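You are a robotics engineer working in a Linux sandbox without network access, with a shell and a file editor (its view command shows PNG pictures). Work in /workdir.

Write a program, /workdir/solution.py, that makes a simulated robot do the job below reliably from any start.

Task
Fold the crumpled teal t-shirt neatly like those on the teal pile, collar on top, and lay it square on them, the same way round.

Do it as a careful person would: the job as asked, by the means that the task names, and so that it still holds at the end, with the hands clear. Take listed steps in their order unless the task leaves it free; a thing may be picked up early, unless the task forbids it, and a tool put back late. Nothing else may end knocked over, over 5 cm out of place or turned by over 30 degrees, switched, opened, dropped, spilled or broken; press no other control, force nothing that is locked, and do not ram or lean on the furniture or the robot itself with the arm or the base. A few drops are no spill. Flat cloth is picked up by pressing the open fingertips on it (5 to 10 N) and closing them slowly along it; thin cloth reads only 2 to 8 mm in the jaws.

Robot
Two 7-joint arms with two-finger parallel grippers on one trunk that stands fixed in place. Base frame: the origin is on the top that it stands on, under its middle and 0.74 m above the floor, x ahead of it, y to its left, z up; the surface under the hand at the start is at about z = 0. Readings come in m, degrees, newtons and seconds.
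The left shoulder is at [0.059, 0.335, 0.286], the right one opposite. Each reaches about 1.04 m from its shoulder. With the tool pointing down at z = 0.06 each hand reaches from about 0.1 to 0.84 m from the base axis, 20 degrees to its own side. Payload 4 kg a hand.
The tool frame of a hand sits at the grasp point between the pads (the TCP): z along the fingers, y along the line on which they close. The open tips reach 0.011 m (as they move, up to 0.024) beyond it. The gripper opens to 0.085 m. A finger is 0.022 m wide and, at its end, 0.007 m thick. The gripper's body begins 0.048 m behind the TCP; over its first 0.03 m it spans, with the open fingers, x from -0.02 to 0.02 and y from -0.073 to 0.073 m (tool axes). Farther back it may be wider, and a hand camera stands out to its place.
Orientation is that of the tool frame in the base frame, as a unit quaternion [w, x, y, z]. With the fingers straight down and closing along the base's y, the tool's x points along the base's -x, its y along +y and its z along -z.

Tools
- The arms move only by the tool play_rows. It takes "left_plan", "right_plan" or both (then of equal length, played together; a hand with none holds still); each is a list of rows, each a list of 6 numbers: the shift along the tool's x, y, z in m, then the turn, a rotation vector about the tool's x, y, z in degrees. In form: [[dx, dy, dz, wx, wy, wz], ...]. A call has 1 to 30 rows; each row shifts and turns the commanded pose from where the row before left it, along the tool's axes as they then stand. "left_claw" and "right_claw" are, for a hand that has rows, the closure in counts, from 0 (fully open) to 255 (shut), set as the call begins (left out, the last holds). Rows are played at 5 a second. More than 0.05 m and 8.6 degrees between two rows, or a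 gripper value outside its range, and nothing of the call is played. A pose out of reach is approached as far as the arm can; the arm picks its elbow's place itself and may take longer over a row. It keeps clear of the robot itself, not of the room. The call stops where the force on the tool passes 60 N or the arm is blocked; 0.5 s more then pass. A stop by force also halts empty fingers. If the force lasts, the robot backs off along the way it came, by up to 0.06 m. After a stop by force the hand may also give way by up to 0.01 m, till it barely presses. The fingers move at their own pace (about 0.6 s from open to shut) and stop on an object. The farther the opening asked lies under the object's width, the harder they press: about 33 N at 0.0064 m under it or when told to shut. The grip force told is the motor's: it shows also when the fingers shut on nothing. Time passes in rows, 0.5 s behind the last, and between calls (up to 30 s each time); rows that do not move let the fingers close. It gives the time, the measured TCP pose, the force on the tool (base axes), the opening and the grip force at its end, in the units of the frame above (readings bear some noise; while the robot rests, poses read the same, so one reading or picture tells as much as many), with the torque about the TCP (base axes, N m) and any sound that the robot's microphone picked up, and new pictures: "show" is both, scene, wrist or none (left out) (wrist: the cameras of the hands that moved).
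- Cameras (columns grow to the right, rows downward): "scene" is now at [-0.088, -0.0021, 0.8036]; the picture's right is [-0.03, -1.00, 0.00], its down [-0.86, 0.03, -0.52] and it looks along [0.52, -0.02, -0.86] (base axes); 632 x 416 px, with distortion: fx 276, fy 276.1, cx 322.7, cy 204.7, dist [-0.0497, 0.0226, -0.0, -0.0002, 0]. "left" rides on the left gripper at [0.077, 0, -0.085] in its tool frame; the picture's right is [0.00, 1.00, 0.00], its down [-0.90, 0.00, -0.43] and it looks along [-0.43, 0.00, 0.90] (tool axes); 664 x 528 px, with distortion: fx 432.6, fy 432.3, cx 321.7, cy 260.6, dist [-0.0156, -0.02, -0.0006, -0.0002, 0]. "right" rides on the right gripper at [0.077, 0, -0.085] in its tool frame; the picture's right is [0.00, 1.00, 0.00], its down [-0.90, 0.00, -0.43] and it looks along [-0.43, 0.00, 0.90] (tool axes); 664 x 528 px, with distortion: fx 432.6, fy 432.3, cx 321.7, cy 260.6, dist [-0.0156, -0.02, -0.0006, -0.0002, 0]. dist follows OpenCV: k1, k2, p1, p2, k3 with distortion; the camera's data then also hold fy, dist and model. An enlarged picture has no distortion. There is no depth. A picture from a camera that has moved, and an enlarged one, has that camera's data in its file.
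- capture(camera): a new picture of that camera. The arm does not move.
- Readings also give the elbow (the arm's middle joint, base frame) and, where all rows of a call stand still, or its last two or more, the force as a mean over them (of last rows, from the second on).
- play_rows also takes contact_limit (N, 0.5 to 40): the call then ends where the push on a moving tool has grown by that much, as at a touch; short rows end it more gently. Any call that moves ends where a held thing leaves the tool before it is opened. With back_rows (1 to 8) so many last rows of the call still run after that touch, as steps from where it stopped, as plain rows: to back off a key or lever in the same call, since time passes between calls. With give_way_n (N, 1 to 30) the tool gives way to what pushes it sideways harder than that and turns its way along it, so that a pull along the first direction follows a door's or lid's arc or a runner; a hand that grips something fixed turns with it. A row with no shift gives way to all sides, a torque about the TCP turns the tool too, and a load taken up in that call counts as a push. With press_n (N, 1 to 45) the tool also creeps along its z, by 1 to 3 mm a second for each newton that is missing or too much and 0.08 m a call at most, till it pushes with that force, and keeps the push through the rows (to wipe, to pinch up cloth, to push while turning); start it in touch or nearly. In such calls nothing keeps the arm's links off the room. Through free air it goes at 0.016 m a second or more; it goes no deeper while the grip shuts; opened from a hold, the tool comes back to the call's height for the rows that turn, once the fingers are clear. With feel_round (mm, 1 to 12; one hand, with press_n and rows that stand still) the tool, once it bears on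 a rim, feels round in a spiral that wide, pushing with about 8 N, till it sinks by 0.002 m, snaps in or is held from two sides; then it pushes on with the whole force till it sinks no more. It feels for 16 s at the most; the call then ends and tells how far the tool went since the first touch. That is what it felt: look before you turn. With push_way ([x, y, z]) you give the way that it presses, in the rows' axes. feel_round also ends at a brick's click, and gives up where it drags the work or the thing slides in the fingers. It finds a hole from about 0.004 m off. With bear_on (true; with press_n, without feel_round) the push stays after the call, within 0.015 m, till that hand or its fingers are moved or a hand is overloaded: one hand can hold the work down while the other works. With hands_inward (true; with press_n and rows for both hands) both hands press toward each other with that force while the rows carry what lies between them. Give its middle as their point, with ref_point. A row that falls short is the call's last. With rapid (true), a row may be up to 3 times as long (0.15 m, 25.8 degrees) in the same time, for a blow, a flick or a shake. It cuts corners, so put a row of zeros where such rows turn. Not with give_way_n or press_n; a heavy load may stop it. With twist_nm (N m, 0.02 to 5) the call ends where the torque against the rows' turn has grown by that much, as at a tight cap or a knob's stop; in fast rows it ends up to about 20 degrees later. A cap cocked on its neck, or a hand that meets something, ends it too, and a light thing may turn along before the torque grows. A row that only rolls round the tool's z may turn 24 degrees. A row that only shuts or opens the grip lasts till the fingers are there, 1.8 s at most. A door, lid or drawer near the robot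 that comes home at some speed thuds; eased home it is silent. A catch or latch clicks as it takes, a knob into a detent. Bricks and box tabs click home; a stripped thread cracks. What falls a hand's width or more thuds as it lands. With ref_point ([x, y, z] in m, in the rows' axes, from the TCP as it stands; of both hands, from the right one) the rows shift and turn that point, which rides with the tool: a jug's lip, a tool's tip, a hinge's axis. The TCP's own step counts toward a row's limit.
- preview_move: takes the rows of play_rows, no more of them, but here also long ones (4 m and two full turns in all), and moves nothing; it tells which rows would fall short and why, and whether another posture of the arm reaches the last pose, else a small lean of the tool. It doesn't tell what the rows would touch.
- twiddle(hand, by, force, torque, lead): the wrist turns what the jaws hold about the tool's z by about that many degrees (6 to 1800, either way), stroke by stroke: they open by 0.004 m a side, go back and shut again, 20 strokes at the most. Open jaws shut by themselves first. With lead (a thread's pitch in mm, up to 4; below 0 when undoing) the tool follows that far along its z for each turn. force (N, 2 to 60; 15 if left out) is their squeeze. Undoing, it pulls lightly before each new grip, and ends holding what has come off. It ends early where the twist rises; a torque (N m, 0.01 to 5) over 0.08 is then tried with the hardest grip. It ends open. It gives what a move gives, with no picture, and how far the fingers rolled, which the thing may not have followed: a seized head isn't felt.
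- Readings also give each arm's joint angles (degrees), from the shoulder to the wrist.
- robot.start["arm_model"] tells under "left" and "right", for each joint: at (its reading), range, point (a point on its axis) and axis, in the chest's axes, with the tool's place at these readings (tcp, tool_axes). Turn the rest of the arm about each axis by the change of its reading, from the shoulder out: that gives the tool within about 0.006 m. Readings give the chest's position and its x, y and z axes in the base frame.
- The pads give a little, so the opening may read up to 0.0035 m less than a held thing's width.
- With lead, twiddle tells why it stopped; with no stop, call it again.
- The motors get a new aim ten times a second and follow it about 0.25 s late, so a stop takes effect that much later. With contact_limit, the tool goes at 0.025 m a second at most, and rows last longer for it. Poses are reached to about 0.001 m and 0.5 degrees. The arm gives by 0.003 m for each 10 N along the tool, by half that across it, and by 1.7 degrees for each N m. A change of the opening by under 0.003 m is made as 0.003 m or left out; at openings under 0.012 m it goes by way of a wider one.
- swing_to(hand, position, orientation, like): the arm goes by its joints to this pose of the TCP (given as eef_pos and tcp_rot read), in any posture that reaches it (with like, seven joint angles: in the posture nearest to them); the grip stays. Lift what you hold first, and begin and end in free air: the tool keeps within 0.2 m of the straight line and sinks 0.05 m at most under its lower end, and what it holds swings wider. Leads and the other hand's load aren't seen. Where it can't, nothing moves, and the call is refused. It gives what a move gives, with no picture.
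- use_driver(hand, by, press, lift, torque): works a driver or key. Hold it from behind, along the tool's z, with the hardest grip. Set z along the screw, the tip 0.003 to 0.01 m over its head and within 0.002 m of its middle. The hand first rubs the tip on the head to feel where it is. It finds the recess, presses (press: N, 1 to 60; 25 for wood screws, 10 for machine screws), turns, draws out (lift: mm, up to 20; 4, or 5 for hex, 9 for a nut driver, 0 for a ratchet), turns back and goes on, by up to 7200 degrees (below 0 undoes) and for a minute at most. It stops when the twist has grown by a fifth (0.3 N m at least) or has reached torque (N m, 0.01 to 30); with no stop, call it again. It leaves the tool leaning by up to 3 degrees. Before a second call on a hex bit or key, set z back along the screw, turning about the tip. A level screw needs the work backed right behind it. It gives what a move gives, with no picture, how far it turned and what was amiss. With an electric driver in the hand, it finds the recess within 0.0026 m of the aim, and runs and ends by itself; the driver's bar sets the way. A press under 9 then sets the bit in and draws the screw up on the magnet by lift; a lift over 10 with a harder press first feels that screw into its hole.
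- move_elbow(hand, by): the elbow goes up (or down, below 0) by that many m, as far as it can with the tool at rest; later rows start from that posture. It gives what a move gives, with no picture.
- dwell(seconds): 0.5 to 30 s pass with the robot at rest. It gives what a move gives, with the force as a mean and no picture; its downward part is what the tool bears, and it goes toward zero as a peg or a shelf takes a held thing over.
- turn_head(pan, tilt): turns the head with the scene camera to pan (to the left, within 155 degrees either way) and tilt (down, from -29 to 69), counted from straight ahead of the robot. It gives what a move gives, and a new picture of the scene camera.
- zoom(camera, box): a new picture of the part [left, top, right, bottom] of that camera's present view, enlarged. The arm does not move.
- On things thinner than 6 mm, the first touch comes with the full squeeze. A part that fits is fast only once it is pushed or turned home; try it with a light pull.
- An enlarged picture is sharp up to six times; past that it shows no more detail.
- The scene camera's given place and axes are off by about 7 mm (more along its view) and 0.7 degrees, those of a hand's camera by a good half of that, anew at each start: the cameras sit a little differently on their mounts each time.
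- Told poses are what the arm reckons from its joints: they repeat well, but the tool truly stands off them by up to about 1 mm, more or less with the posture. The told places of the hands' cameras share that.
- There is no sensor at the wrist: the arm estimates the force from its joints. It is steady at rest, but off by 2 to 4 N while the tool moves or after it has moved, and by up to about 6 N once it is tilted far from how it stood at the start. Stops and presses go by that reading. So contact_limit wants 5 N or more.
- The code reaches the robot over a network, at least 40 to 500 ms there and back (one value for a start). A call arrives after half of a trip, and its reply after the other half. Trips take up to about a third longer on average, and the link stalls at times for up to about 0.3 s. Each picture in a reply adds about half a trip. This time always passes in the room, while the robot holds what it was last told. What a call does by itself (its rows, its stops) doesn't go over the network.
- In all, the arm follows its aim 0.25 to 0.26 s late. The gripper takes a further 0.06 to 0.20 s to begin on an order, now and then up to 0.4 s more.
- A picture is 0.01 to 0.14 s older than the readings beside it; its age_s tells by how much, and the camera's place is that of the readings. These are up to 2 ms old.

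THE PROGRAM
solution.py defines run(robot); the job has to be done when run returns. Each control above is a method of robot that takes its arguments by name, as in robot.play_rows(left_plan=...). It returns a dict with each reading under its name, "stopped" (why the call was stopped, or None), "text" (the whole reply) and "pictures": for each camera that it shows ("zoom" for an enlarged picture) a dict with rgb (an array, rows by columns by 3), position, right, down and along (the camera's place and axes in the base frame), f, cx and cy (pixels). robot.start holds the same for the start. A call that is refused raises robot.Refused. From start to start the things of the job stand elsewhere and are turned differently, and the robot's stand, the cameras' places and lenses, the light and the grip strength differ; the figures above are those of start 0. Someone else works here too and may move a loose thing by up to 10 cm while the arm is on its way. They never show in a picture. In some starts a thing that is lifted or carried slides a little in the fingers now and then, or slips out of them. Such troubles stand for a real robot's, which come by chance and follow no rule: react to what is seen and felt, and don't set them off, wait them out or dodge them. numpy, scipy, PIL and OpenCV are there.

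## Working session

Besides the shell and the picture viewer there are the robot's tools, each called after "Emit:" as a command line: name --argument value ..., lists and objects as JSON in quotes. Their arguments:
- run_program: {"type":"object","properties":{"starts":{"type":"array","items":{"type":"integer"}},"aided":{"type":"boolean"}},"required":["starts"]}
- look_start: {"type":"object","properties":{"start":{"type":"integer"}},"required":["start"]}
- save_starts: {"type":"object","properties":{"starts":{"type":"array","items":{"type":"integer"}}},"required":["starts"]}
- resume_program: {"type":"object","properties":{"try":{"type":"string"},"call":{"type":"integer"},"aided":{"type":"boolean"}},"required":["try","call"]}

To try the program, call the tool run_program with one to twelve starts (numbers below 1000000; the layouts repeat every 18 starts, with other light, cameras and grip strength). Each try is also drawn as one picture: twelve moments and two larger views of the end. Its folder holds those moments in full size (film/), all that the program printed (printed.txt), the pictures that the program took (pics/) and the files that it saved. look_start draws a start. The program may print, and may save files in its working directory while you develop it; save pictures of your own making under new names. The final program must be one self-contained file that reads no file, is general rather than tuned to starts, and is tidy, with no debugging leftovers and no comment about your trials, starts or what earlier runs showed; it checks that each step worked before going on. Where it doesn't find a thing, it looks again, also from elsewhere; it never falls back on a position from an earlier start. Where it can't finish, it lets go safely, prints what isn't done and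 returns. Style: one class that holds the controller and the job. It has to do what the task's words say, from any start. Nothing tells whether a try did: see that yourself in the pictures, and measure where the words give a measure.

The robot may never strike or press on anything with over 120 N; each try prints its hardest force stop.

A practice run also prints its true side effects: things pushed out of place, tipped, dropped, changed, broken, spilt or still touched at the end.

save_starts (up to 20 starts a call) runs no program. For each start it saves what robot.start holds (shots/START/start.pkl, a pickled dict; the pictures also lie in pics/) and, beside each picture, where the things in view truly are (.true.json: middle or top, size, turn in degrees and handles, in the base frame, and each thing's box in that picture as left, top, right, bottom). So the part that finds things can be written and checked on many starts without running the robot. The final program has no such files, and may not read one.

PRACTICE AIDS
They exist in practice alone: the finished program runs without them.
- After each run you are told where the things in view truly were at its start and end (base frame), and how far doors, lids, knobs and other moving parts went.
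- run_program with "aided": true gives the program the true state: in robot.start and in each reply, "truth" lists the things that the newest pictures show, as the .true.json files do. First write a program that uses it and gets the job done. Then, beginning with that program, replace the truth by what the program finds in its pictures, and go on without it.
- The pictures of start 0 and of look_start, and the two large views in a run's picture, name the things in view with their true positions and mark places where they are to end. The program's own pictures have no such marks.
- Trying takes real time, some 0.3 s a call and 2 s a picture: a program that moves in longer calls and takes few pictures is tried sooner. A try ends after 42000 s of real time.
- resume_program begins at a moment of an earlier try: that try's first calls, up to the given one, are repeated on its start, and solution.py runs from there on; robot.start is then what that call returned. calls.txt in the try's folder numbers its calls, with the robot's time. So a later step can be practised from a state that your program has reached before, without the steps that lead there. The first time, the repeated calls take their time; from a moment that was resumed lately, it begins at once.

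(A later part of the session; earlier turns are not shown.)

```bash
cd /workdir; ls; ls dev src; wc -l src/*; cat dev/mk.sh; cat dev/e10.py; cat dev/devwrap.py
```

```text
__pycache__
dev
pics
runs
shots
solution.py
src
start0
dev:
ball.sh
bench.py
cam.py
chk.py
devwrap.py
dset.pkl
dset.py
e.py
e1.py
e10.py
e2.py
e3.py
e4.py
e5.py
e6.py
e7.py
e8.py
e9.py
ed.py
face.py
hl.py
kin.py
lg.sh
lib.py
looks.py
m5.py
mall.sh
mk.sh
mock.py
mock2.py
mont.py
pick.py
pk.py
slv.py
slv2.py
src_006
src_008
src_009
src_010
state.py
t_a.py
t_apex.py
t_cal.py
t_cal2.py
t_ends.py
t_face.py
t_grid.py
t_hem.py
t_hem2.py
t_ik.py
t_lobe.py
t_lobe2.py
t_neck.py
t_pm.py
t_put.py
t_run.py
t_shape.py
t_slv.py
t_space.py
t_sw.py
t_tip.py
t_view.py
t_wood.py
tr.py
vis.py

src:
p0_head.py
p1_vision.py
p2_shape.py
p3_arm.py
p4_class.py
   73 src/p0_head.py
  176 src/p1_vision.py
  195 src/p2_shape.py
  295 src/p3_arm.py
  833 src/p4_class.py
 1572 total
#!/bin/bash
cd /workdir; cat src/p0_head.py src/p1_vision.py src/p2_shape.py src/p3_arm.py src/p4_class.py > solution.py; for f in "$@"; do cat dev/$f >> solution.py; done; python3 -m py_compile solution.py; date
def run(robot):
    R=Spy(robot); R.max_t=440; R.max_wall=7200; s=ShirtFolder(R); k=start_no()//18
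    s.V=dict(s.V)
    if k%3: s.V.update(hem=(0.028,0.008),side=(0.028,0.007),up=(0.032,0.008))
    if k%3==2: s.V['wipe']=False
    def once(top): log('   END False',R.truth); s.story.append('REJECT'); raise SystemExit
    s.take_off_pile=once
    log(s.V)
    try: s.work()
    finally: builtins.print(' '.join(getattr(s,'story',[])),R.t)


import time, os, re, builtins, pickle, traceback
np.set_printoptions(precision=3, suppress=True, linewidth=200)
_log=open('log.txt','a',buffering=1)
def log(*a): builtins.print(*a,file=_log)
def start_no(): return int(re.findall(r'start(\d+)',os.getcwd())[-1])
class Spy:
    max_calls=300; max_wall=6300; max_t=360
    def __init__(s,robot): s.r=robot; s.start=robot.start; s.Refused=robot.Refused; s.n=0; s.t0=time.time(); s.truth=None; s.piles=None; s.t=0
    def __getattr__(s,name):
        def call(**k):
            if s.n>s.max_calls or time.time()-s.t0>s.max_wall or s.t>s.max_t: log('GUARD'); builtins.print('GUARD',s.n,s.t); raise SystemExit
            r=getattr(s.r,name)(**k); s.n+=1; s.t=r.get('t',s.t)
            if name=='play_rows':
                hs=[h for h in HANDS if h+'_plan' in k]
                log(f"{s.n} t={r['t']} w={time.time()-s.t0:.0f} n={len(k[hs[0]+'_plan'])} {str(r['stopped'] or '')[:60]}",*[f"{h[0]}: {read_pose(r,h,0)[:3]} {read_pose(r,h,0)[3:].round()} F{np.array(r[h+'_wrist_force']).round()} o={r[h+'_opening']} e{np.round(r[h+'_elbow'],2)} j{np.round(r[h+'_joint angles']).astype(int)}" for h in hs])
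                for ln in r['text'].split('\n'):
                    if 'reach' in ln or 'sound' in ln or 'heard' in ln: log('     !',ln[:200])
            else: log(s.n,name,k)
            T=r.get('truth') or []
            for t in T:
                if 'own_corners' in t: s.truth=t
            s.piles=[t for t in T if 'folded' in t['name'] and 'own_corners' not in t] or s.piles
            return r
        return call
def traced(cls):
    for name in 'survey draw_out take_far_tip spread_by_cuff spread_by_hem front_faces_robot fold_on fold_side tuck_in fold_hem put_on_pile check_pile take_off_pile let_go has_moved pile_has_moved measure_pile find_shirt is_clear seen_from_above'.split():
        def wrap(f,name=name):
            def g(self,*a,**k):
                if name not in('has_moved','pile_has_moved','find_shirt','front_faces_robot','measure_pile','fold_on','is_clear','seen_from_above'): log('==',name,*[round(float(v),3) for v in a if isinstance(v,(int,float))]); self.story=getattr(self,'story',[])+[name.split('_')[-1]]
                if name=='fold_on':
                    F=a[0]; at=np.array([.03,.1,.2,.3,.37]) if F.length>.3 else np.array([.02,.06,.1,.14,.18]); n=neck_in(F)
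                    log(f'   FRAME o={F.origin} a={F.angle:.1f} L={F.length:.3f} W={F.width:.3f} neck={n[0]:.3f} res={n[1]*1000:.1f} left={(1000*profile(F,(0,1),at)).round()} right={(1000*profile(F,(0,-1),at)).round()} out={[round(1000*(flank(F,q)[1].max()-np.median(flank(F,q)[1]))) for q in(1,-1)]} drop={(1000*(F.length-profile(F,(1,0),n[0]+np.array([.08,-.08])))).round()}')
                r=f(self,*a,**k)
                if name=='find_shirt':
                    t=self.robot.truth or {}
                    log(f'   LOOK {self.robot.n} at={r.centre.round(3).tolist()} area={r.area:.3f} print={r.printed:.4f}',{k:np.array(t[k])[...,:2].tolist() if k!='lies_open' and k!='top_z' else t[k] for k in('own_corners','neck','lies_open','top_z') if k in t})
                elif name=='measure_pile' and r: log('   pile',{k:np.round(v,3).tolist() for k,v in vars(self.pile).items() if k!='corners'},[(p['centre'],p.get('yaw')) for p in self.robot.piles or []])
                elif name=='seen_from_above': log(f'   SCENE o={a[0].origin} a={a[0].angle:.1f} L={a[0].length:.3f} W={a[0].width:.3f}','kept' if r is a[0] else '')
                elif name=='survey': pickle.dump(self.mounts,open('mounts.pkl','wb')); log('   hub',self.hub,*[f'\n   {k}: '+' '.join(f'{p.origin.round(2)}{p.angle}:{p.cost:.1f}' for p in sorted(v,key=lambda p:p.cost)[:16 if k=='flat' else 5]) for k,v in self.places.items()])
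                elif name=='check_pile': log('   END',r,self.robot.truth)
                elif name=='is_clear':
                    if not r and not QUIET: log('   not clear',a[1],why())
                elif name=='front_faces_robot' or (name.endswith('moved') and r) or (name=='fold_on' and not r): log('  ',name,r)
                return r
            return g
        setattr(cls,name,wrap(getattr(cls,name)))
traced(ShirtFolder)
def print(*a): log('SAY',*a); builtins.print(*a)
_followed=followed; _eased=eased; LAST={}
_jf=joint_frames
def followed(hand,poses,*a):
    b,m=_followed(hand,poses,*a); LAST[hand]=(b,m,poses); LAST['args',hand]=a; return b,m
def which_joint(h,i):
    global joint_frames
    seen=[]
    def jf(model,angles): seen.append(angles); return _jf(model,angles)
    joint_frames=jf; a=LAST['args',h]; _followed(h,LAST[h][2][:i+1],*a); joint_frames=_jf
    lo,hi=np.transpose(a[1]['range']); q=seen[-1]; j=np.minimum(q-lo,hi-q).argmin(); return f'J{j+1}{q.round().astype(int).tolist()}'
def why():
    out=[]
    for h in HANDS:
        b,m,P=LAST[h]
        for k,n in enumerate('trunk table space pile joint miss'.split()):
            if m[:,k].min()<0: i=m[:,k].argmin(); out.append(f'{h[0]}.{n}={m[i,k]:.3f}@{i}/{len(P)}{P[i].round(2)}'+(which_joint(h,i) if n=='joint' and DETAIL else ''))
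    g=gap(LAST['left'][0],LAST['right'][0])-0.004; i=g.argmin()
    if g[i]<0: out.append(f'gap={g[i]:.3f}@{i}/{len(g)}{LAST["left"][2][i].round(2)}{LAST["right"][2][i].round(2)}')
    return ' '.join(out)
def eased(w,g,space,c):
    r=_eased(w,g,space,c); LAST['eased']=r,space; return r
_plans=plans
def plans(*a,**k):
    f=_plans(*a,**k)
    if not f and not QUIET:
        (P,c,m),space=LAST['eased']; j=m.min(1).argmax(); i=m[j].argmin(); N='trunk table space pile far near bend twist back sway'.split()
        log('   no plan',m[j].round(3),*[f'{h[0]}{P[h][j,i].round(2)} {N[posture(h,P[h][j,i],space)[1].argmin()]}={posture(h,P[h][j,i],space)[1].min():.3f}' for h in HANDS])
    return f
DETAIL=False; QUIET=False; _fc=ShirtFolder.folding_cost
def fc(self,*a):
    global QUIET
    QUIET=True; r=_fc(self,*a); QUIET=False
    if len(a)<5: log('   folding cost',r)
    return r
ShirtFolder.folding_cost=fc
```

```bash
cd /workdir/src; cat p0_head.py p1_vision.py
```

```text
"""Folds a crumpled t-shirt and lays it on the pile of folded ones.

Lengths are in m and angles in degrees, all in the base frame. A hand's pose is the vector
[x, y, z, azimuth, lean_x, lean_y]: the place of the shut fingertips, the side to which the hand's
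camera stands out (the fingers close across it) and the lean of the fingers from straight down.
"""
import contextlib
import itertools
from types import SimpleNamespace

import cv2
import numpy as np
from scipy import ndimage, optimize
from scipy.spatial.transform import Rotation

HANDS = ('left', 'right')
SIDE = {'left': 1.0, 'right': -1.0}

# Top views: a row is a step along x and a column a step along y.
CELL = 0.0015
CORNER = np.array([-0.3, -0.96])
SHAPE = (800, 1280)

EDGE_STEP = 0.002

# The robot
TIP = 0.024                     # shut fingertips beyond the TCP
FULL_OPENING = 0.0855
UPPER_ARM, FOREARM, HAND = 0.4208, 0.3143, 0.3335
CHEST = np.array([0, 0, 0.2858])
SHOULDER = {hand: CHEST + [0.06, 0.33 * SIDE[hand], 0] for hand in HANDS}
ROW_TURN = 8.0

# Balls (x, y, z, radius) that enclose a hand, in its tool axes from the fingertips, and the fixed parts.
HAND_BALLS = np.array([[0, 0, -0.022, 0.02], [0, 0.032, -0.07, 0.03], [0, -0.032, -0.07, 0.03],
                       [0, 0, -0.115, 0.044], [0, 0, -0.17, 0.047], [0, 0, -0.25, 0.047], [0, 0, -HAND, 0.052],
                       [0.086, 0, -0.115, 0.034], [0.056, 0.028, -0.185, 0.026], [0.056, -0.028, -0.185, 0.026]])
TRUNK_BALLS = np.array([[0.06, y, z, radius] for y in (0.33, -0.33)
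                        for z, radius in ((0.03, 0.05), (0.09, 0.05), (0.15, 0.05), (0.22, 0.055), (0.286, 0.065))]
                       + [[0, 0, 0.04, 0.048], [0.03, 0, 0.115, 0.036], [-0.09, 0, 0.8, 0.08]]
                       + [[-0.02 - 0.08 * z, 0, z, 0.042] for z in np.arange(0.14, 0.75, 0.08)])

COMFORTS = (0.025, 0.05)        # the margins below which a pose begins to cost, in a first and a second planning
LEAST_MARGINS = (0.0, -0.008)   # the margins that a way is tried with

# How readily a pose gives way: degrees of azimuth, of lean toward the camera's side and of lean across it.
RIGID = 0.01
PINCHING = (18.0, 18.0, 2.0)
CARRYING = (35.0, 30.0, 30.0)
LANDING = (25.0, 20.0, 20.0)
GRABBING = (45.0, 18.0, 2.0)
DANGLING = (90.0, 40.0, 40.0)
LAYING = [CARRYING] * 7 + [LANDING] * 3
FOLDING = [PINCHING] + [LANDING] * 7 + [CARRYING]
PILING = [(10, 22, 2)] + [(12, 25, 25)] * 2 + [(15, 40, 40)] * 7 + [(10, 35, 25)] * 3 + [(15, 40, 40)] * 2
PARK = {hand: np.array([0.37, 0.35 * SIDE[hand], 0.33, 0, 0, 0]) for hand in HANDS}

# The t-shirt, spread out
SHIRT_LENGTH = 0.435
HEM_WIDTH, CUFF_WIDTH = 0.295, 0.095
LAYER = 0.0009
# How far it hangs from one tip, from two tips and from its hem
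LINE_DEPTH, SPREAD_DEPTH, HEM_DEPTH = 0.44, 0.31, 0.415

# Pinches at an edge: the opening of the jaws and how far inside the edge their middle is
HEM_PINCH, SIDE_PINCH, STRIP_PINCH = (0.028, 0.008), (0.028, 0.007), (0.032, 0.008)

# The job
SIZE_TOLERANCE = 0.021
STICKING_OUT = 0.012
UNREACHABLE = 80.0              # the cost of a place where a step is out of reach
LAST_RESTART = 680.0            # the time after which a shirt that lies askew is left on the pile
TIME_LIMIT, STEP_LIMIT = 950.0, 60

# ---------------------------------------------------------------- plane geometry

def unit(vector):
    vector = np.asarray(vector, float)
    return vector / np.maximum(np.linalg.norm(vector, axis=-1, keepdims=True), 1e-9)


def heading(angle):
    """The level unit vector at this angle."""
    return np.stack([np.cos(np.radians(angle)), np.sin(np.radians(angle))], -1)


def bearing(vector):
    vector = np.asarray(vector, float)
    return np.degrees(np.arctan2(vector[..., 1], vector[..., 0]))


def left_of(vector):
    vector = np.asarray(vector, float)
    return np.stack([-vector[..., 1], vector[..., 0]], -1)


def wrapped(angle):
    return (angle + 180.0) % 360.0 - 180.0


def distance(a, b):
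    return np.linalg.norm(np.asarray(a, float) - b, axis=-1)


# ---------------------------------------------------------------- cameras

def camera_axes(picture):
    return np.stack([picture['right'], picture['down'], picture['along']], 1)


def remounted(picture, error):
    """The picture with its camera shifted and turned by error, in the camera's own axes."""
    axes = camera_axes(picture)
    right, down, along = (axes @ Rotation.from_rotvec(error[3:]).as_matrix()).T
    return {**picture, 'position': picture['position'] + axes @ error[:3], 'right': right, 'down': down, 'along': along}


def project(picture, points):
    """The pixels (column, row) that show these points; far outside the picture where none does."""
    local = (np.asarray(points, float) - picture['position']) @ camera_axes(picture)
    x, y = np.moveaxis(local[..., :2] / np.maximum(local[..., 2:], 1e-3), -1, 0)
    k1, k2, p1, p2, k3 = picture.get('dist', np.zeros(5))
    r2 = np.minimum(x * x + y * y, 2.5)
    gain = 1 + r2 * (k1 + r2 * (k2 + r2 * k3))
    column = picture['cx'] + picture['f'] * (x * gain + 2 * p1 * x * y + p2 * (r2 + 2 * x * x))
    row = picture['cy'] + picture.get('fy', picture['f']) * (y * gain + 2 * p2 * x * y + p1 * (r2 + 2 * y * y))
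    return np.where((r2 < 2.5)[..., None], np.stack([column, row], -1), -1e4)


def at_height(points, z):
    points = np.asarray(points, float)
    return np.concatenate([points, np.full(points.shape[:-1] + (1,), z)], -1)


def cell_points(cells):
    return CORNER + CELL * np.asarray(cells, float)


def point_cells(points):
    return np.clip(np.rint((np.asarray(points) - CORNER) / CELL).astype(int), 0, np.array(SHAPE) - 1)


def sample(raster, points):
    cells = point_cells(points)
    return raster[cells[..., 0], cells[..., 1]]


def top_view(picture, z=0.0):
    """The picture as if everything in it lay at height z and were seen from above; black where unseen."""
    coarse = np.stack(np.meshgrid(np.arange(1.5, SHAPE[0], 4), np.arange(1.5, SHAPE[1], 4), indexing='ij'), -1)
    pixels = project(picture, at_height(cell_points(coarse), z)).astype(np.float32)
    return cv2.remap(picture['rgb'], cv2.resize(pixels, SHAPE[::-1]), None, cv2.INTER_LINEAR)


def disc(radius):
    size = 2 * int(round(radius / CELL)) + 1
    return cv2.getStructuringElement(cv2.MORPH_ELLIPSE, (size, size))


def morph(mask, operation, radius):
    return cv2.morphologyEx(mask.astype(np.uint8), operation, disc(radius)) > 0


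def hues(image):
    """The logarithms of red over green and of green over blue, and the brightness."""
    smooth = cv2.GaussianBlur(image.astype(np.float32), (0, 0), 0.8) + 3
    red, green, blue = np.moveaxis(smooth, -1, 0)
    return np.log(red / green), np.log(green / blue), green


def wood_mask(image):
    """Where a top view shows the bare table: the prevailing warm colour, paler in glare and deeper in shade."""
    red, yellow, bright = hues(image)
    warm = (red > 0.02) & (red < 0.33) & (yellow > 0.13) & (yellow > red) & (bright > 50)
    if warm.sum() < 1000:
        return warm
    deeper = yellow - np.median(yellow[warm])
    redder = red - np.median(red[warm]) - 0.45 * deeper
    like = (abs(redder) < 0.06) & (deeper > -0.17) & (deeper < 0.35) & (bright > 35)
    return morph(morph(like, cv2.MORPH_CLOSE, 0.003), cv2.MORPH_OPEN, 0.012)


def floor_mask(image, table):
    """Where a top view shows the floor, which is a good deal redder than the table."""
    red, yellow, bright = hues(image)
    like = (red > np.median(red[table]) + 0.2) & (yellow > 0.1) & (bright > 12)
    return morph(morph(like, cv2.MORPH_CLOSE, 0.009), cv2.MORPH_OPEN, 0.025)


def largest_part(mask):
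    labels = ndimage.label(morph(mask, cv2.MORPH_CLOSE, 0.015))[0]
    return ndimage.binary_fill_holes(labels == np.bincount(labels[labels > 0]).argmax())


def depth_in(mask):
    """How far each cell lies inside a mask; below 0 outside."""
    return CELL * (ndimage.distance_transform_edt(mask) - ndimage.distance_transform_edt(~mask))


def wood_grain(picture):
    """The fine pattern of the table in a top view, and where there is any."""
    image = top_view(picture)
    wood = morph(wood_mask(image), cv2.MORPH_ERODE, 0.01)
    shade = np.log(image[..., 1:].sum(-1, dtype=np.float32) + 4)
    return (cv2.GaussianBlur(shade, (0, 0), 1.2) - cv2.GaussianBlur(shade, (0, 0), 5)) * wood, wood


def grain_matches(first, second, half=28, reach=30):
    """Pairs of table points at which two results of wood_grain show the same patch."""
    pairs, margin = [], half + reach
    for row, column in itertools.product(range(margin, SHAPE[0] - margin, 36), range(margin, SHAPE[1] - margin, 36)):
        patch = np.s_[row - half:row + half + 1, column - half:column + half + 1]
        if second[1][patch].mean() < 0.95 or first[1][patch].mean() < 0.8:
            continue
        window = first[0][row - margin:row + margin + 1, column - margin:column + margin + 1]
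        score = cv2.matchTemplate(window, second[0][patch], cv2.TM_CCOEFF_NORMED)
        i, j = np.unravel_index(score.argmax(), score.shape)
        if score[i, j] < 0.6 or min(i, j) == 0 or max(i, j) == 2 * reach:
            continue
        fine = [0.5 * (a - c) / min(a - 2 * b + c, -1e-6) for a, b, c in (score[i - 1:i + 2, j], score[i, j - 1:j + 2])]
        pairs.append([[row + i - reach + fine[0], column + j - reach + fine[1]], [row, column]])
    return cell_points(np.reshape(pairs, (-1, 2, 2)))


def mount_errors(views):
    """How each camera sits on its mount, from the table's grain in (camera name, picture) views."""
    names = ['scene', *HANDS]
    grains = [wood_grain(picture) for _, picture in views]
    links = []
    for a, b in itertools.combinations(range(len(views)), 2):
        pairs = grain_matches(grains[a], grains[b]) if views[b][0] != 'scene' else []
        if len(pairs) >= 4:
            links.append([(*views[k], at_height(pairs[:, end], 0.0)) for end, k in enumerate((a, b))])
    spread = np.array([[0.006] * 3 + [0.01] * 3] + 2 * [[0.004] * 3 + [0.006] * 3])

    def landing(name, picture, points, errors):
        true = remounted(picture, errors[names.index(name)])
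        rays = (points - picture['position']) @ camera_axes(picture) @ camera_axes(true).T
        return (true['position'] - rays * true['position'][2] / rays[:, 2:])[:, :2]

    def misfit(scaled):
        errors = scaled.reshape(3, 6) * spread
        return np.concatenate([0.5 * scaled] + [(landing(*a, errors) - landing(*b, errors)).ravel() / 0.0015 for a, b in links])

    rough = optimize.least_squares(misfit, np.zeros(18), loss='soft_l1').x
    fit = optimize.least_squares(misfit, rough, loss='cauchy')
    agreeing = int((abs(fit.fun[18:]).reshape(-1, 2).max(1) < 1.5).sum())
    return dict(zip(names, fit.x.reshape(3, 6) * spread)), agreeing
```

```bash
cd /workdir/src; cat p2_shape.py p3_arm.py
```

```text
# ---------------------------------------------------------------- cloth in a top view

def print_mask(image):
    """The red of the print on a shirt's front."""
    red, _, bright = hues(image)
    return (red > 0.72) & (image[..., 0] > 110) & (bright > 15)


def shows_print(image):
    """Whether a picture of hanging cloth shows the print, which glare may pale, in the midst of teal."""
    red, yellow, bright = hues(image)
    teal = (red < -0.1) & (yellow > -0.17) & (yellow < 0.3) & (bright > 12)
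    inside = ndimage.binary_fill_holes(ndimage.binary_closing(teal, iterations=3))
    return (inside & (red > 0.45) & (red - yellow > 0.35)).sum() > 0.001 * teal.size


def cloth_patches(image, least=0.008):
    """Masks of the teal things in a top view that cover at least that area, the largest first."""
    red, yellow, bright = hues(image)
    teal = morph((red < -0.14) & (yellow > -0.17) & (yellow < 0.3) & (bright > 12), cv2.MORPH_OPEN, 0.0015)
    cloth = teal | (morph(print_mask(image), cv2.MORPH_DILATE, 0.004) & morph(teal, cv2.MORPH_CLOSE, 0.025))
    labels, count = ndimage.label(morph(cloth, cv2.MORPH_CLOSE, 0.003))
    areas = np.bincount(labels.ravel(), minlength=count + 1)[1:] * CELL ** 2
    return [ndimage.binary_fill_holes(labels == k + 1) for k in np.argsort(-areas) if areas[k] > least]


def outline(mask):
    """The edge of a mask as evenly spaced points, counterclockwise."""
    contour = max(cv2.findContours(mask.astype(np.uint8), cv2.RETR_EXTERNAL, cv2.CHAIN_APPROX_NONE)[0], key=len)
    points = ndimage.gaussian_filter1d(cell_points(contour[:, 0, ::-1]), 1.5, axis=0, mode='wrap')
    if (left_of(points) * np.roll(points, -1, 0)).sum() < 0:
        points = points[::-1]
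    closed = np.vstack([points, points[:1]])
    along = np.r_[0, np.cumsum(distance(closed[1:], closed[:-1]))]
    even = np.arange(0, along[-1], EDGE_STEP)
    return np.stack([np.interp(even, along, closed[:, k]) for k in (0, 1)], 1)


def shape_of(mask, image):
    cells = np.argwhere(mask)
    marks = cell_points(np.argwhere(print_mask(image) & mask))
    return SimpleNamespace(mask=mask, image=image, edge=outline(mask), centre=cell_points(cells.mean(0)),
                           area=len(cells) * CELL ** 2, marks=marks, printed=len(marks) * CELL ** 2)


def corners(edge, scale=0.03, least=42.0):
    """The outward corners of an outline, in order: index, point, turn and the way into the cloth."""
    span = int(scale / EDGE_STEP)
    behind, ahead = unit(edge - np.roll(edge, span, 0)), unit(np.roll(edge, -span, 0) - edge)
    turn = wrapped(bearing(ahead) - bearing(behind))
    peaks = (turn >= ndimage.maximum_filter1d(turn, 2 * span - 1, mode='wrap')) & (turn > least)
    return [SimpleNamespace(index=k, point=edge[k], turn=turn[k], inward=unit(ahead[k] - behind[k]))
            for k in np.flatnonzero(peaks)]


def hems_of(edge):
    """The pairs of corners of an outline that may be those of the hem, the likeliest first."""
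    hems, run = [], int(0.09 / EDGE_STEP)
    for first, second in itertools.permutations(corners(edge), 2):
        width = distance(first.point, second.point)
        steps = (second.index - first.index) % len(edge)
        if steps * EDGE_STEP > 1.25 * width:
            continue
        inward = left_of(unit(second.point - first.point))
        sag = abs((edge[(first.index + np.arange(steps)) % len(edge)] - first.point) @ inward).max()
        sides = edge[np.array([first.index - run, second.index + run]) % len(edge)] - [first.point, second.point]
        skew = abs(wrapped(bearing(sides) - bearing(inward))).max()
        flaws = np.array([sag / 0.032, skew / 35, abs(width - HEM_WIDTH) / 0.042])
        if flaws.max() < 1 and flaws.sum() < 2.2 and np.linalg.norm(sides, axis=1).min() > 0.076:
            hems.append((flaws.sum(), np.array([first.point, second.point])))
    return [points for _, points in sorted(hems, key=lambda hem: hem[0])]


def straight_run(edge, index, way):
    """How far, and in what direction, an outline goes on straight from an index, forward (1) or back (-1)."""
    points = edge[(index + way * np.arange(3, 100)) % len(edge)]
    steps = points - points[0]
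    count = next((n for n in range(8, len(steps)) if abs(steps[:n] @ left_of(unit(steps[n]))).max() > 0.005), -1)
    return distance(points[count], edge[index]), unit(steps[count - 4])


def cuffs_of(edge):
    """The middles of the cuffs that an outline may show, each with the way into its sleeve; the likeliest first."""
    cuffs = []
    for corner in corners(edge, least=60):
        runs = [straight_run(edge, corner.index, way) for way in (1, -1)]
        (width, across), (length, inward) = sorted(runs, key=lambda run: run[0])
        flaws = np.array([abs(width - CUFF_WIDTH) / 0.025, abs(across @ inward) / 0.2, (0.16 - length) / 0.075])
        if flaws.max() < 1:
            cuffs.append((np.maximum(flaws, 0).sum(), corner.point + width / 2 * across, inward))
    return [cuff[1:] for cuff in sorted(cuffs, key=lambda cuff: cuff[0])]


def slanted_hems_of(edge):
    """The corners that may be the hem's where the shirt lies doubled over its diagonal: the apex and the nearer end."""
    first = edge[distance(edge, edge.mean(0)).argmax()]
    ends = np.array([first, edge[distance(edge, first).argmax()]])
    across = left_of(unit(ends[1] - ends[0]))
    apex = max([first] + [corner.point for corner in corners(edge)], key=lambda point: abs((point - first) @ across))
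    pair = np.array([apex, ends[distance(ends, apex).argmin()]])
    if abs((apex - first) @ across) < 0.12 or not 0.22 < distance(*pair) < 0.34:
        return []
    return [pair if left_of(pair[1] - pair[0]) @ (edge.mean(0) - apex) > 0 else pair[::-1]]


def clear_of_print(shape, hem):
    """Whether the print, if it shows, lies as far from the line through these corners as it should from the hem."""
    return shape.printed < 0.0001 or abs((shape.marks.mean(0) - hem[0]) @ left_of(unit(hem[1] - hem[0]))) > 0.13


def tips_of(shape):
    """The corners of a shape, first those that end the largest lobes and lie farthest out."""
    bulk = morph(morph(shape.mask, cv2.MORPH_OPEN, 0.06), cv2.MORPH_DILATE, 0.003)
    lobes = ndimage.label(shape.mask & ~bulk)[0]
    sizes = CELL * np.sqrt(np.r_[0, np.bincount(lobes.ravel())[1:]])
    return sorted(corners(shape.edge, least=25), reverse=True, key=lambda tip: (
        distance(tip.point, shape.centre) + 3 * sizes[sample(lobes, tip.point + 0.003 * tip.inward)]))


def squared_up(shape, angle):
    """A frame for a shape whose long sides run at roughly this angle.

    Its origin is the middle of the near end (the hem or the fold); edge is the outline in that frame.
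    """
    ways = bearing(np.roll(shape.edge, -10, 0) - np.roll(shape.edge, 10, 0))
    for spread in (30, 12, 8):
        off = wrapped(2 * (ways - angle)) / 2
        sides = [off[(abs(off) < spread) & (np.sign(heading(ways) @ heading(angle)) == sign)] for sign in (1, -1)]
        angle += np.mean([np.median(side) for side in sides if len(side) > 10] or [0])
    axes = np.array([heading(angle), left_of(heading(angle))])
    edge = shape.edge @ axes.T
    near = np.percentile(edge[:, 0], 8)
    band = edge[(edge[:, 0] > near + 0.04) & (edge[:, 0] < near + 0.14), 1]
    sides = [np.median(band[sign * (band - band.mean()) > 0]) for sign in (1, -1)]
    middle, width = np.mean(sides), sides[0] - sides[1]
    near = np.median(edge[(abs(edge[:, 1] - middle) < 0.4 * width) & (edge[:, 0] < near + 0.06), 0])
    edge = edge - [near, middle]
    return SimpleNamespace(origin=np.array([near, middle]) @ axes, angle=angle, edge=edge, width=width,
                           length=edge[:, 0].max(), shape=shape)


def profile(frame, way, offsets):
    """How far a frame's outline reaches in a way along one of its axes, at these offsets along the other."""
    near = abs(frame.edge @ np.abs(way)[::-1] - np.asarray(offsets)[..., None]) < EDGE_STEP
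    return np.where(near, frame.edge @ way, -1).max(-1)


def flank(frame, side):
    """Points along the left (1) or right (-1) side of a frame's outline: how far along and how far out."""
    along = np.arange(0.004, frame.length - 0.03, EDGE_STEP)
    return along, profile(frame, (0, side), along)


def side_grips(frame, side):
    """Where to take a side of a flat shirt, at its hem and at its sleeve: how far along and how far out."""
    along, out = flank(frame, side)
    hem = along[(out > frame.width / 2 - 0.012).argmax()] + 0.011
    out = ndimage.uniform_filter1d(out, 9)
    sleeve = along[np.where(along > 0.2, out + 0.15 * along, -1).argmax()]
    return [(at, np.interp(at, along, out)) for at in (hem, sleeve)]


def neck_in(frame):
    """How far the neck lies to the left in a frame, and by how much the outline there departs from a collar's."""
    across, offsets = np.arange(-0.14, 0.14, EDGE_STEP), np.linspace(-0.064, 0.064, 65)
    collar = np.where(abs(offsets) < 0.05, -0.018 * (1 - (offsets / 0.05) ** 2), -0.4 * (abs(offsets) - 0.05))
    windows = np.lib.stride_tricks.sliding_window_view(profile(frame, (1, 0), across), len(offsets))
    misfit = (windows - collar).std(1)
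    return across[misfit.argmin() + len(offsets) // 2], misfit.min()


def box_round(edge):
    """The centre, length, width and lengthwise angle of the smallest rectangle round an outline."""
    points = cv2.boxPoints(cv2.minAreaRect(edge.astype(np.float32))).astype(float)
    short, long = sorted([points[1] - points[0], points[2] - points[1]], key=np.linalg.norm)
    return points.mean(0), np.linalg.norm(long), np.linalg.norm(short), bearing(long)


def crossing(rays):
    """The point that lies closest to these (origin, point) rays."""
    across = [np.eye(3) - np.outer(unit(point - origin), unit(point - origin)) for origin, point in rays]
    return np.linalg.lstsq(np.vstack(across), np.concatenate([m @ ray[0] for m, ray in zip(across, rays)]), rcond=None)[0]


def ring(centre, radius):
    return centre + radius * heading(np.arange(0, 360, 15))


def filled(points):
    """A mask of the convex area round these points."""
    mask = np.zeros(SHAPE, np.uint8)
    cv2.fillConvexPoly(mask, cv2.convexHull(point_cells(points)[:, ::-1].astype(np.int32)), 1)
    return mask > 0


# ---------------------------------------------------------------- arms

def corner_drop(poses):
    """How far a corner of the fingertips hangs below their middle as the hand leans."""
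    return 0.011 * np.sin(np.radians(np.linalg.norm(poses[..., 4:], axis=-1)))


def tool_axes(poses):
    """The tool's x, y and z axes, as columns, for any number of poses."""
    poses = np.asarray(poses, float)
    flat = poses.reshape(-1, 6)
    turn = Rotation.from_rotvec(np.radians(flat[:, 3:4] - 180) * [0, 0, 1])
    lean = Rotation.from_rotvec(at_height(-left_of(np.radians(flat[:, 4:])), 0.0))
    return ((lean * turn).as_matrix() * [-1, 1, -1]).reshape(poses.shape[:-1] + (3, 3))


def read_pose(reply, hand, near):
    """The measured pose of a hand, with the azimuth that is closest to near."""
    axes = Rotation.from_quat(np.roll(reply[f'{hand}_tcp_rot'], -1)).as_matrix()
    lean = np.degrees(np.arccos(np.clip(-axes[2, 2], -1, 1))) * unit(axes[:2, 2])
    level = tool_axes([0, 0, 0, 0, *lean])
    azimuth = np.degrees(np.arctan2(-axes[:, 0] @ level[:, 1], axes[:, 0] @ level[:, 0]))
    return np.r_[reply[f'{hand}_eef_pos'] + TIP * axes[:, 2], near + wrapped(azimuth - near), lean]


def rows_between(poses):
    """The rows of play_rows that lead through these poses."""
    axes = tool_axes(poses)
    tcp = np.asarray(poses)[:, :3] - TIP * axes[..., 2]
    shifts = np.einsum('nij,ni->nj', axes[:-1], np.diff(tcp, axis=0))
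    turns = Rotation.from_matrix(np.einsum('nij,nik->njk', axes[:-1], axes[1:])).as_rotvec(degrees=True)
    return np.hstack([shifts, turns]).tolist()


def gap(first, second):
    """The least free distance between two sets of balls."""
    (a, a_radii), (b, b_radii) = first, second
    squares = (a * a).sum(-1)[..., :, None] + (b * b).sum(-1)[..., None, :] - 2 * a @ np.swapaxes(b, -1, -2)
    return (np.sqrt(np.maximum(squares, 0)) - a_radii[:, None] - b_radii).min((-1, -2))


def arm_balls(poses, axes, elbow, shoulder, space):
    """The balls round an arm, and their margins (m) to the trunk, the table, the walls and the pile."""
    wrist = poses[..., :3] - HAND * axes[..., 2]
    links = [wrist + share * (elbow - wrist) for share in (0.25, 0.5, 0.75, 1.0)]
    links += [elbow + share * (shoulder - elbow) for share in (0.25, 0.5, 0.75)]
    hand = poses[..., None, :3] + HAND_BALLS[:, :3] @ np.swapaxes(axes, -1, -2)
    centres = np.concatenate([hand, np.stack(links, -2)], -2)
    radii = np.r_[HAND_BALLS[:, 3], 0.05, 0.05, 0.055, 0.065, 0.055, 0.055, 0.055]
    margins = [gap((centres[..., :-3, :], radii[:-3]), (TRUNK_BALLS[:, :3], TRUNK_BALLS[:, 3])),
               (centres[..., 3:, 2] - radii[3:]).min(-1), (sample(space.walls, centres[..., :2]) - radii).min(-1) - 0.01,
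               (np.maximum(sample(space.pile, centres[..., :2]) - 0.006, centres[..., 2] - space.top) - radii).min(-1)]
    return (centres, radii), margins


def posture(hand, poses, space):
    """The balls round an arm that comes to these poses from its parking place, and its margins (m) to all limits."""
    poses = np.asarray(poses, float)
    axes, shoulder = tool_axes(poses), SHOULDER[hand]
    wrist = poses[..., :3] - HAND * axes[..., 2]
    reach, way = distance(wrist, shoulder), unit(wrist - shoulder)
    outward, up = unit(way[..., :2]), unit([0, 0, 1] - way * way[..., 2:])
    span = np.clip(reach, 0.15, 0.73)[..., None]
    foot = (UPPER_ARM ** 2 - FOREARM ** 2 + span ** 2) / (2 * span)
    # The elbow swivels to the side as the hand leans and turns.
    swivel = -np.radians(0.65 * (poses[..., 4:] * left_of(outward)).sum(-1) + 0.14 * bearing(way) + 0.04 * poses[..., 3])
    out = np.cos(swivel)[..., None] * up + np.sin(swivel)[..., None] * at_height(left_of(outward), 0.0)
    elbow = shoulder + foot * way + np.sqrt(UPPER_ARM ** 2 - foot ** 2) * out
    forearm = np.einsum('...i,...ij->...j', unit(wrist - elbow), axes)
    bend = np.degrees(np.arccos(np.clip(forearm[..., 2], -1, 1)))
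    twist = poses[..., 3] - bearing(way)
    twist += wrapped(bearing(forearm) - twist)
    swayed = np.min([sample(space.walls, elbow[..., :2] + sway * left_of(outward)) for sway in (0.05, -0.05)], 0)
    balls, margins = arm_balls(poses, axes, elbow, shoulder, space)
    margins += [0.722 - reach, reach - 0.245, 0.002 * (113 - bend), 0.002 * (168 - abs(twist)),
                0.5 * (((elbow - shoulder)[..., :2] * outward).sum(-1) + 0.06), 0.5 * (swayed - 0.06)]
    return balls, np.stack(margins, -1)


def joint_frames(model, angles):
    """The places and axes of an arm's joints, and its TCP and tool axes, at these joint angles."""
    turn, shift, places, axes = np.eye(3), CHEST, [], []
    turns = Rotation.from_rotvec(np.radians(angles - model['at'])[:, None] * model['axis']).as_matrix()
    for point, axis, own in zip(model['point'], model['axis'], turns):
        places.append(shift + turn @ point)
        axes.append(turn @ axis)
        turn = turn @ own
        shift = places[-1] - turn @ point
    return np.array(places), np.array(axes), shift + turn @ model['tcp'], turn @ np.transpose(model['tool_axes'])


def followed(hand, poses, space, model, angles):
    """Like posture, for an arm that sets out with these joint angles and turns its joints as little as it can."""
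    path, elbows, misses, wanted = [], [], [], tool_axes(poses)
    for pose, axes in zip(poses, wanted):
        for _ in range(4):
            places, pivots, tcp, tool = joint_frames(model, angles)
            miss = np.r_[pose[:3] - TIP * axes[:, 2] - tcp, 0.3 * Rotation.from_matrix(axes @ tool.T).as_rotvec()]
            if np.linalg.norm(miss) < 0.001:
                break
            slopes = np.vstack([np.cross(pivots, tcp - places).T, 0.3 * pivots.T])
            change = slopes.T @ np.linalg.solve(slopes @ slopes.T + 1e-4 * np.eye(6), miss)
            angles = angles + np.degrees(np.clip(change, -0.2, 0.2))
        path.append(angles)
        elbows.append(places[3])
        misses.append(np.linalg.norm(miss))
    path, elbows, (lowest, highest) = np.array(path), np.array(elbows), np.transpose(model['range'])
    balls, margins = arm_balls(poses, wanted, elbows, SHOULDER[hand], space)
    margins += [0.002 * (np.minimum(path - lowest, highest - path).min(1) - 2), 0.006 - np.array(misses)]
    return balls, np.stack(margins, -1)


def uncrossed(poses):
    """How far the hands keep to their own sides: of each other, or one of the line along the other's arm."""
    sides = [poses['left'][..., 1] - poses['right'][..., 1]]
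    for hand, other in (HANDS, HANDS[::-1]):
        along, to_other = (poses[name][..., :2] - SHOULDER[hand][:2] for name in (hand, other))
        sides.append(-SIDE[hand] * (left_of(unit(along)) * to_other).sum(-1))
    return np.max(sides, 0)


def eased(wanted, give, space, comfort):
    """Turns and leans the wanted poses of both hands as far as reach and clearance ask for.

    wanted and give hold an array for each hand. give tells, for each pose, the degrees of azimuth, of lean toward
    the camera's side and of lean across it that cost one point. Returns the poses, their cost and their least margin.
    """
    def hardship(margins):
        return 4 * (np.maximum(1 - margins / comfort, 0) ** 2).sum(-1)

    def varied(hand, change):
        azimuth = wanted[hand][..., 3:4] + change[..., :1]
        side = heading(azimuth[..., 0])
        lean = wanted[hand][..., 4:] + change[..., 1:2] * side + change[..., 2:] * left_of(side)
        return np.concatenate([np.broadcast_to(wanted[hand][..., :3], change.shape), azimuth, lean], -1)

    changes = {hand: np.zeros(give[hand].shape) for hand in HANDS}
    poses = dict(wanted)
    steps = np.vstack([np.zeros(3), np.eye(3), -np.eye(3)]).reshape((7,) + (1,) * (give['left'].ndim - 1) + (3,))
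    for size in (12, 12, 12, 8, 6, 3, 3):
        for hand, other in (HANDS, HANDS[::-1]):
            tried = changes[hand] + size * steps
            balls, margins = posture(hand, varied(hand, tried), space)
            apart = gap(balls, posture(other, poses[other], space)[0])[..., None]
            cost = hardship(margins) + hardship(apart) + ((tried / give[hand]) ** 2).sum(-1)
            changes[hand] = np.take_along_axis(tried, cost.argmin(0)[None, ..., None], 0)[0]
            poses[hand] = varied(hand, changes[hand])
    (left, left_margins), (right, right_margins) = (posture(hand, poses[hand], space) for hand in HANDS)
    margins = np.concatenate([left_margins, right_margins, np.stack([gap(left, right), uncrossed(poses) - 0.03], -1)], -1)
    cost = hardship(margins) + sum(((changes[hand] / give[hand]) ** 2).sum(-1) for hand in HANDS)
    return poses, cost, margins.min(-1)


def plans(choices, give, resting, space, comfort=COMFORTS[0], regrip=False, least=-0.006):
    """Feasible plans for these choices, the easiest first.

    A choice is (tracks by hand, extra cost); a hand without a track stays at its resting pose.
    With regrip a hand may take its track with the camera on either side.
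    """
    options = []
    for number, (tracks, extra) in enumerate(choices):
        sides = []
        for hand, track in tracks.items():
            twist = track[:, 3] - bearing(track[:, :2] - SHOULDER[hand][:2])
            turns = sorted(np.arange(-720, 721, 180), key=lambda turn: abs(twist + turn).max())[:2] if regrip else [0]
            sides.append([track + [0, 0, 0, turn, 0, 0] for turn in turns])
        options += [(number, dict(zip(tracks, picked)), extra) for picked in itertools.product(*sides)]
    give = np.asarray(give, float)
    wanted = {hand: np.array([tracks.get(hand, np.tile(resting[hand], (len(give), 1))) for _, tracks, _ in options]) for hand in HANDS}
    gives = {hand: np.array([give if hand in tracks else np.full_like(give, RIGID) for _, tracks, _ in options]) for hand in HANDS}
    poses, cost, margin = eased(wanted, gives, space, comfort)
    found = []
    for k, (number, tracks, extra) in enumerate(options):
        turning = sum(abs(poses[hand][k, 0, 3] - resting[hand][3]) + abs(poses[hand][k, -1, 3]) for hand in tracks)
        if margin[k].min() > least:
            found.append(SimpleNamespace(tracks={hand: poses[hand][k] for hand in tracks}, choice=number,
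                                         cost=cost[k].mean() + 0.3 * cost[k].max() + extra + turning / 900))
    return sorted(found, key=lambda plan: plan.cost)


def awkwardness(hand, poses, space):
    """A quick guess at how hard it is for a hand to bring its fingertips to these places."""
    points, z = poses[..., :2], poses[..., 2]
    radius = distance(points, SHOULDER[hand][:2])
    excess = [(0.28 - radius) / 0.06, (radius - 0.7 + 0.1 * z) / 0.05, (0.17 - distance(points, [0.01, 0])) / 0.03,
              (0.17 - distance(points, SHOULDER[hand][:2] * [1, -1])) / 0.03, (0.1 - points[..., 0]) / 0.05,
              (0.13 - sample(space.walls, points)) / 0.03,
              np.minimum(0.065 - sample(space.pile, points), space.top + 0.02 - z) / 0.015]
    return (np.maximum(excess, 0) ** 2).sum(0)


# ---------------------------------------------------------------- tracks
# A track is the row of poses that one hand goes through. Most are laid out in a frame of the cloth, whose first
# axis runs from the held edge toward the cloth that trails it (from hem to collar), and then placed on the table.

def spot(points, origin, angle):
    """Points of a frame at this origin and angle, in the base frame."""
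    points = np.asarray(points, float)
    return origin + points[..., :1] * heading(angle) + points[..., 1:] * left_of(heading(angle))


def placed(tracks, origin, angle):
    """Tracks of a frame at this origin and angle, in the base frame."""
    tracks = np.asarray(tracks, float)
    return np.concatenate([spot(tracks[..., :2], origin, angle), tracks[..., 2:4] + [0, angle], spot(tracks[..., 4:], 0, angle)], -1)


def either_way(tracks):
    """The ways to give one or two tracks to the hands."""
    return [dict(zip(hands, tracks)) for hands in itertools.permutations(HANDS, len(tracks))]


def fold_choices(tracks, origin, angle):
    """The choices for folding along tracks of a frame: by either hand, and at a cost with less lean."""
    tracks = placed(tracks, origin, angle)
    leans = ((1, 0), (0.3, 3)) if tracks[..., 4:].any() else ((1, 0),)
    return [(way, cost) for share, cost in leans for way in either_way(tracks * [1, 1, 1, 1, share, share])]


def in_rows(start, ways, step):
    """The poses, one a row, that lead each hand from its start through its poses in ways."""
    legs = np.array([[start[hand], *way] for hand, way in ways.items()], float)
    rows = [legs[:, :0]]
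    for begin, end in zip(legs.swapaxes(0, 1)[:-1], legs.swapaxes(0, 1)[1:]):
        lean = distance(end[:, 4:], begin[:, 4:])
        shift = distance(end[:, :3], begin[:, :3]) + TIP * np.radians(lean)
        turn = np.hypot(abs(end - begin)[:, 3] + 0.4 * lean, lean)
        count = int(np.ceil(max(shift.max() / step, turn.max() / ROW_TURN, 1) - 1e-6))
        rows.append(np.linspace(begin, end, count + 1, axis=1)[:, 1:])
    return dict(zip(ways, np.concatenate(rows, 1)))


def withdrawn(track):
    """The track with two more poses, which take the opened fingers out of the cloth and above it."""
    back = np.array(track[-1], float)
    back[:3] += [0, 0, 0.005] - 0.035 * tool_axes(back)[:, 2]
    return np.vstack([track, back, back * [1, 1, 1, 1, 0.4, 0.4] + [0, 0, 0.07, 0, 0, 0]])


def wiped(track):
    """The track with two more poses, in which the opened fingers go on and brush the pinched edge flat."""
    last, onward = np.array(track[-1], float), unit(np.subtract(track[-1][:2], track[0][:2]))
    return np.vstack([track, last + [*(0.045 * onward), 0.001, 0, 0, 0], last + [*(0.05 * onward), 0.07, 0, 0, 0]])


def lay_track(depth, offset, lean=0, low=0.009):
    """Lays hanging cloth down by drawing it over the table, to the frame's origin."""
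    way = [(depth + 0.02, depth + 0.035, 0), (depth, depth, 0), (depth - 0.12, depth - 0.08, 0),
           (depth / 2 - 0.03, depth / 2, 0.3), (0.06, 0.08, 0.8), (0, low, 1)]
    return np.array([[along, offset, z, 0, share * lean, 0] for along, z, share in way])


def fold_track(start, end, closing, lean, rise, low):
    """Carries the cloth at start over the fold line that lies about halfway to end."""
    start, end = np.asarray(start, float), np.asarray(end, float)
    back, height = unit(start - end), rise * distance(start, end) / 2
    way = [(0, 0, 0), (0.05, 0.2, 0), (0.25, 0.72, 0.1), (0.5, 1, 0.4), (0.75, 0.7, 0.8), (0.95, 0.2, 1), (1, 0, 1)]
    return np.array([[*(start + share * (end - start)), low + up * height, closing + 90, *(leaning * lean * back)]
                     for share, up, leaning in way])


def side_by_side(middle, span):
    return {hand: middle + [0, SIDE[hand] * span / 2] for hand in HANDS}


def swing_tracks(start, end, heights):
    """Tracks that carry the line between the hands from the poses start to the places end, turning them with it."""
    lines = [poses['left'][:2] - poses['right'][:2] for poses in (start, end)]
    middles = [(poses['left'][:2] + poses['right'][:2]) / 2 for poses in (start, end)]
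    turn, share = wrapped(bearing(lines[1]) - bearing(lines[0])), np.linspace(0, 1, len(heights))[:, None]
    spans = np.linalg.norm(lines, axis=1)
    line = heading(bearing(lines[0]) + turn * share[:, 0]) * (spans[0] + share * (spans[1] - spans[0]))
    middle = middles[0] + share * (middles[1] - middles[0])
    return {hand: np.hstack([middle + SIDE[hand] * line / 2, np.c_[heights], start[hand][3] + turn * share, 0 * line])
            for hand in HANDS}


def reaching_across(hand, track):
    """The track with the hand leaning round the front of the other arm where it reaches over to that arm's side."""
    track, beyond = np.array(track), -SIDE[hand] * track[:, 1] - 0.15
    track[:, 4] += np.clip(beyond / 0.1, 0, 1) * np.minimum(120 * (track[:, 0] - 0.32) - track[:, 4], 0)
    track[:, 5] -= SIDE[hand] * 115 * np.maximum(beyond, 0)
    return track


def orbit(hand, start, end, count):
    """Poses from start to end, both left out, that go round the hand's shoulder."""
    ends = np.array([start, end], float)
    arms = ends[:, :2] - SHOULDER[hand][:2]
    ends[:, 0], ends[:, 1] = np.linalg.norm(arms, axis=1), bearing(arms)
    poses = np.linspace(*ends, count + 2)[1:-1]
    poses[:, :2] = SHOULDER[hand][:2] + np.maximum(poses[:, :1], 0.24) * heading(poses[:, 1])
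    return poses
```

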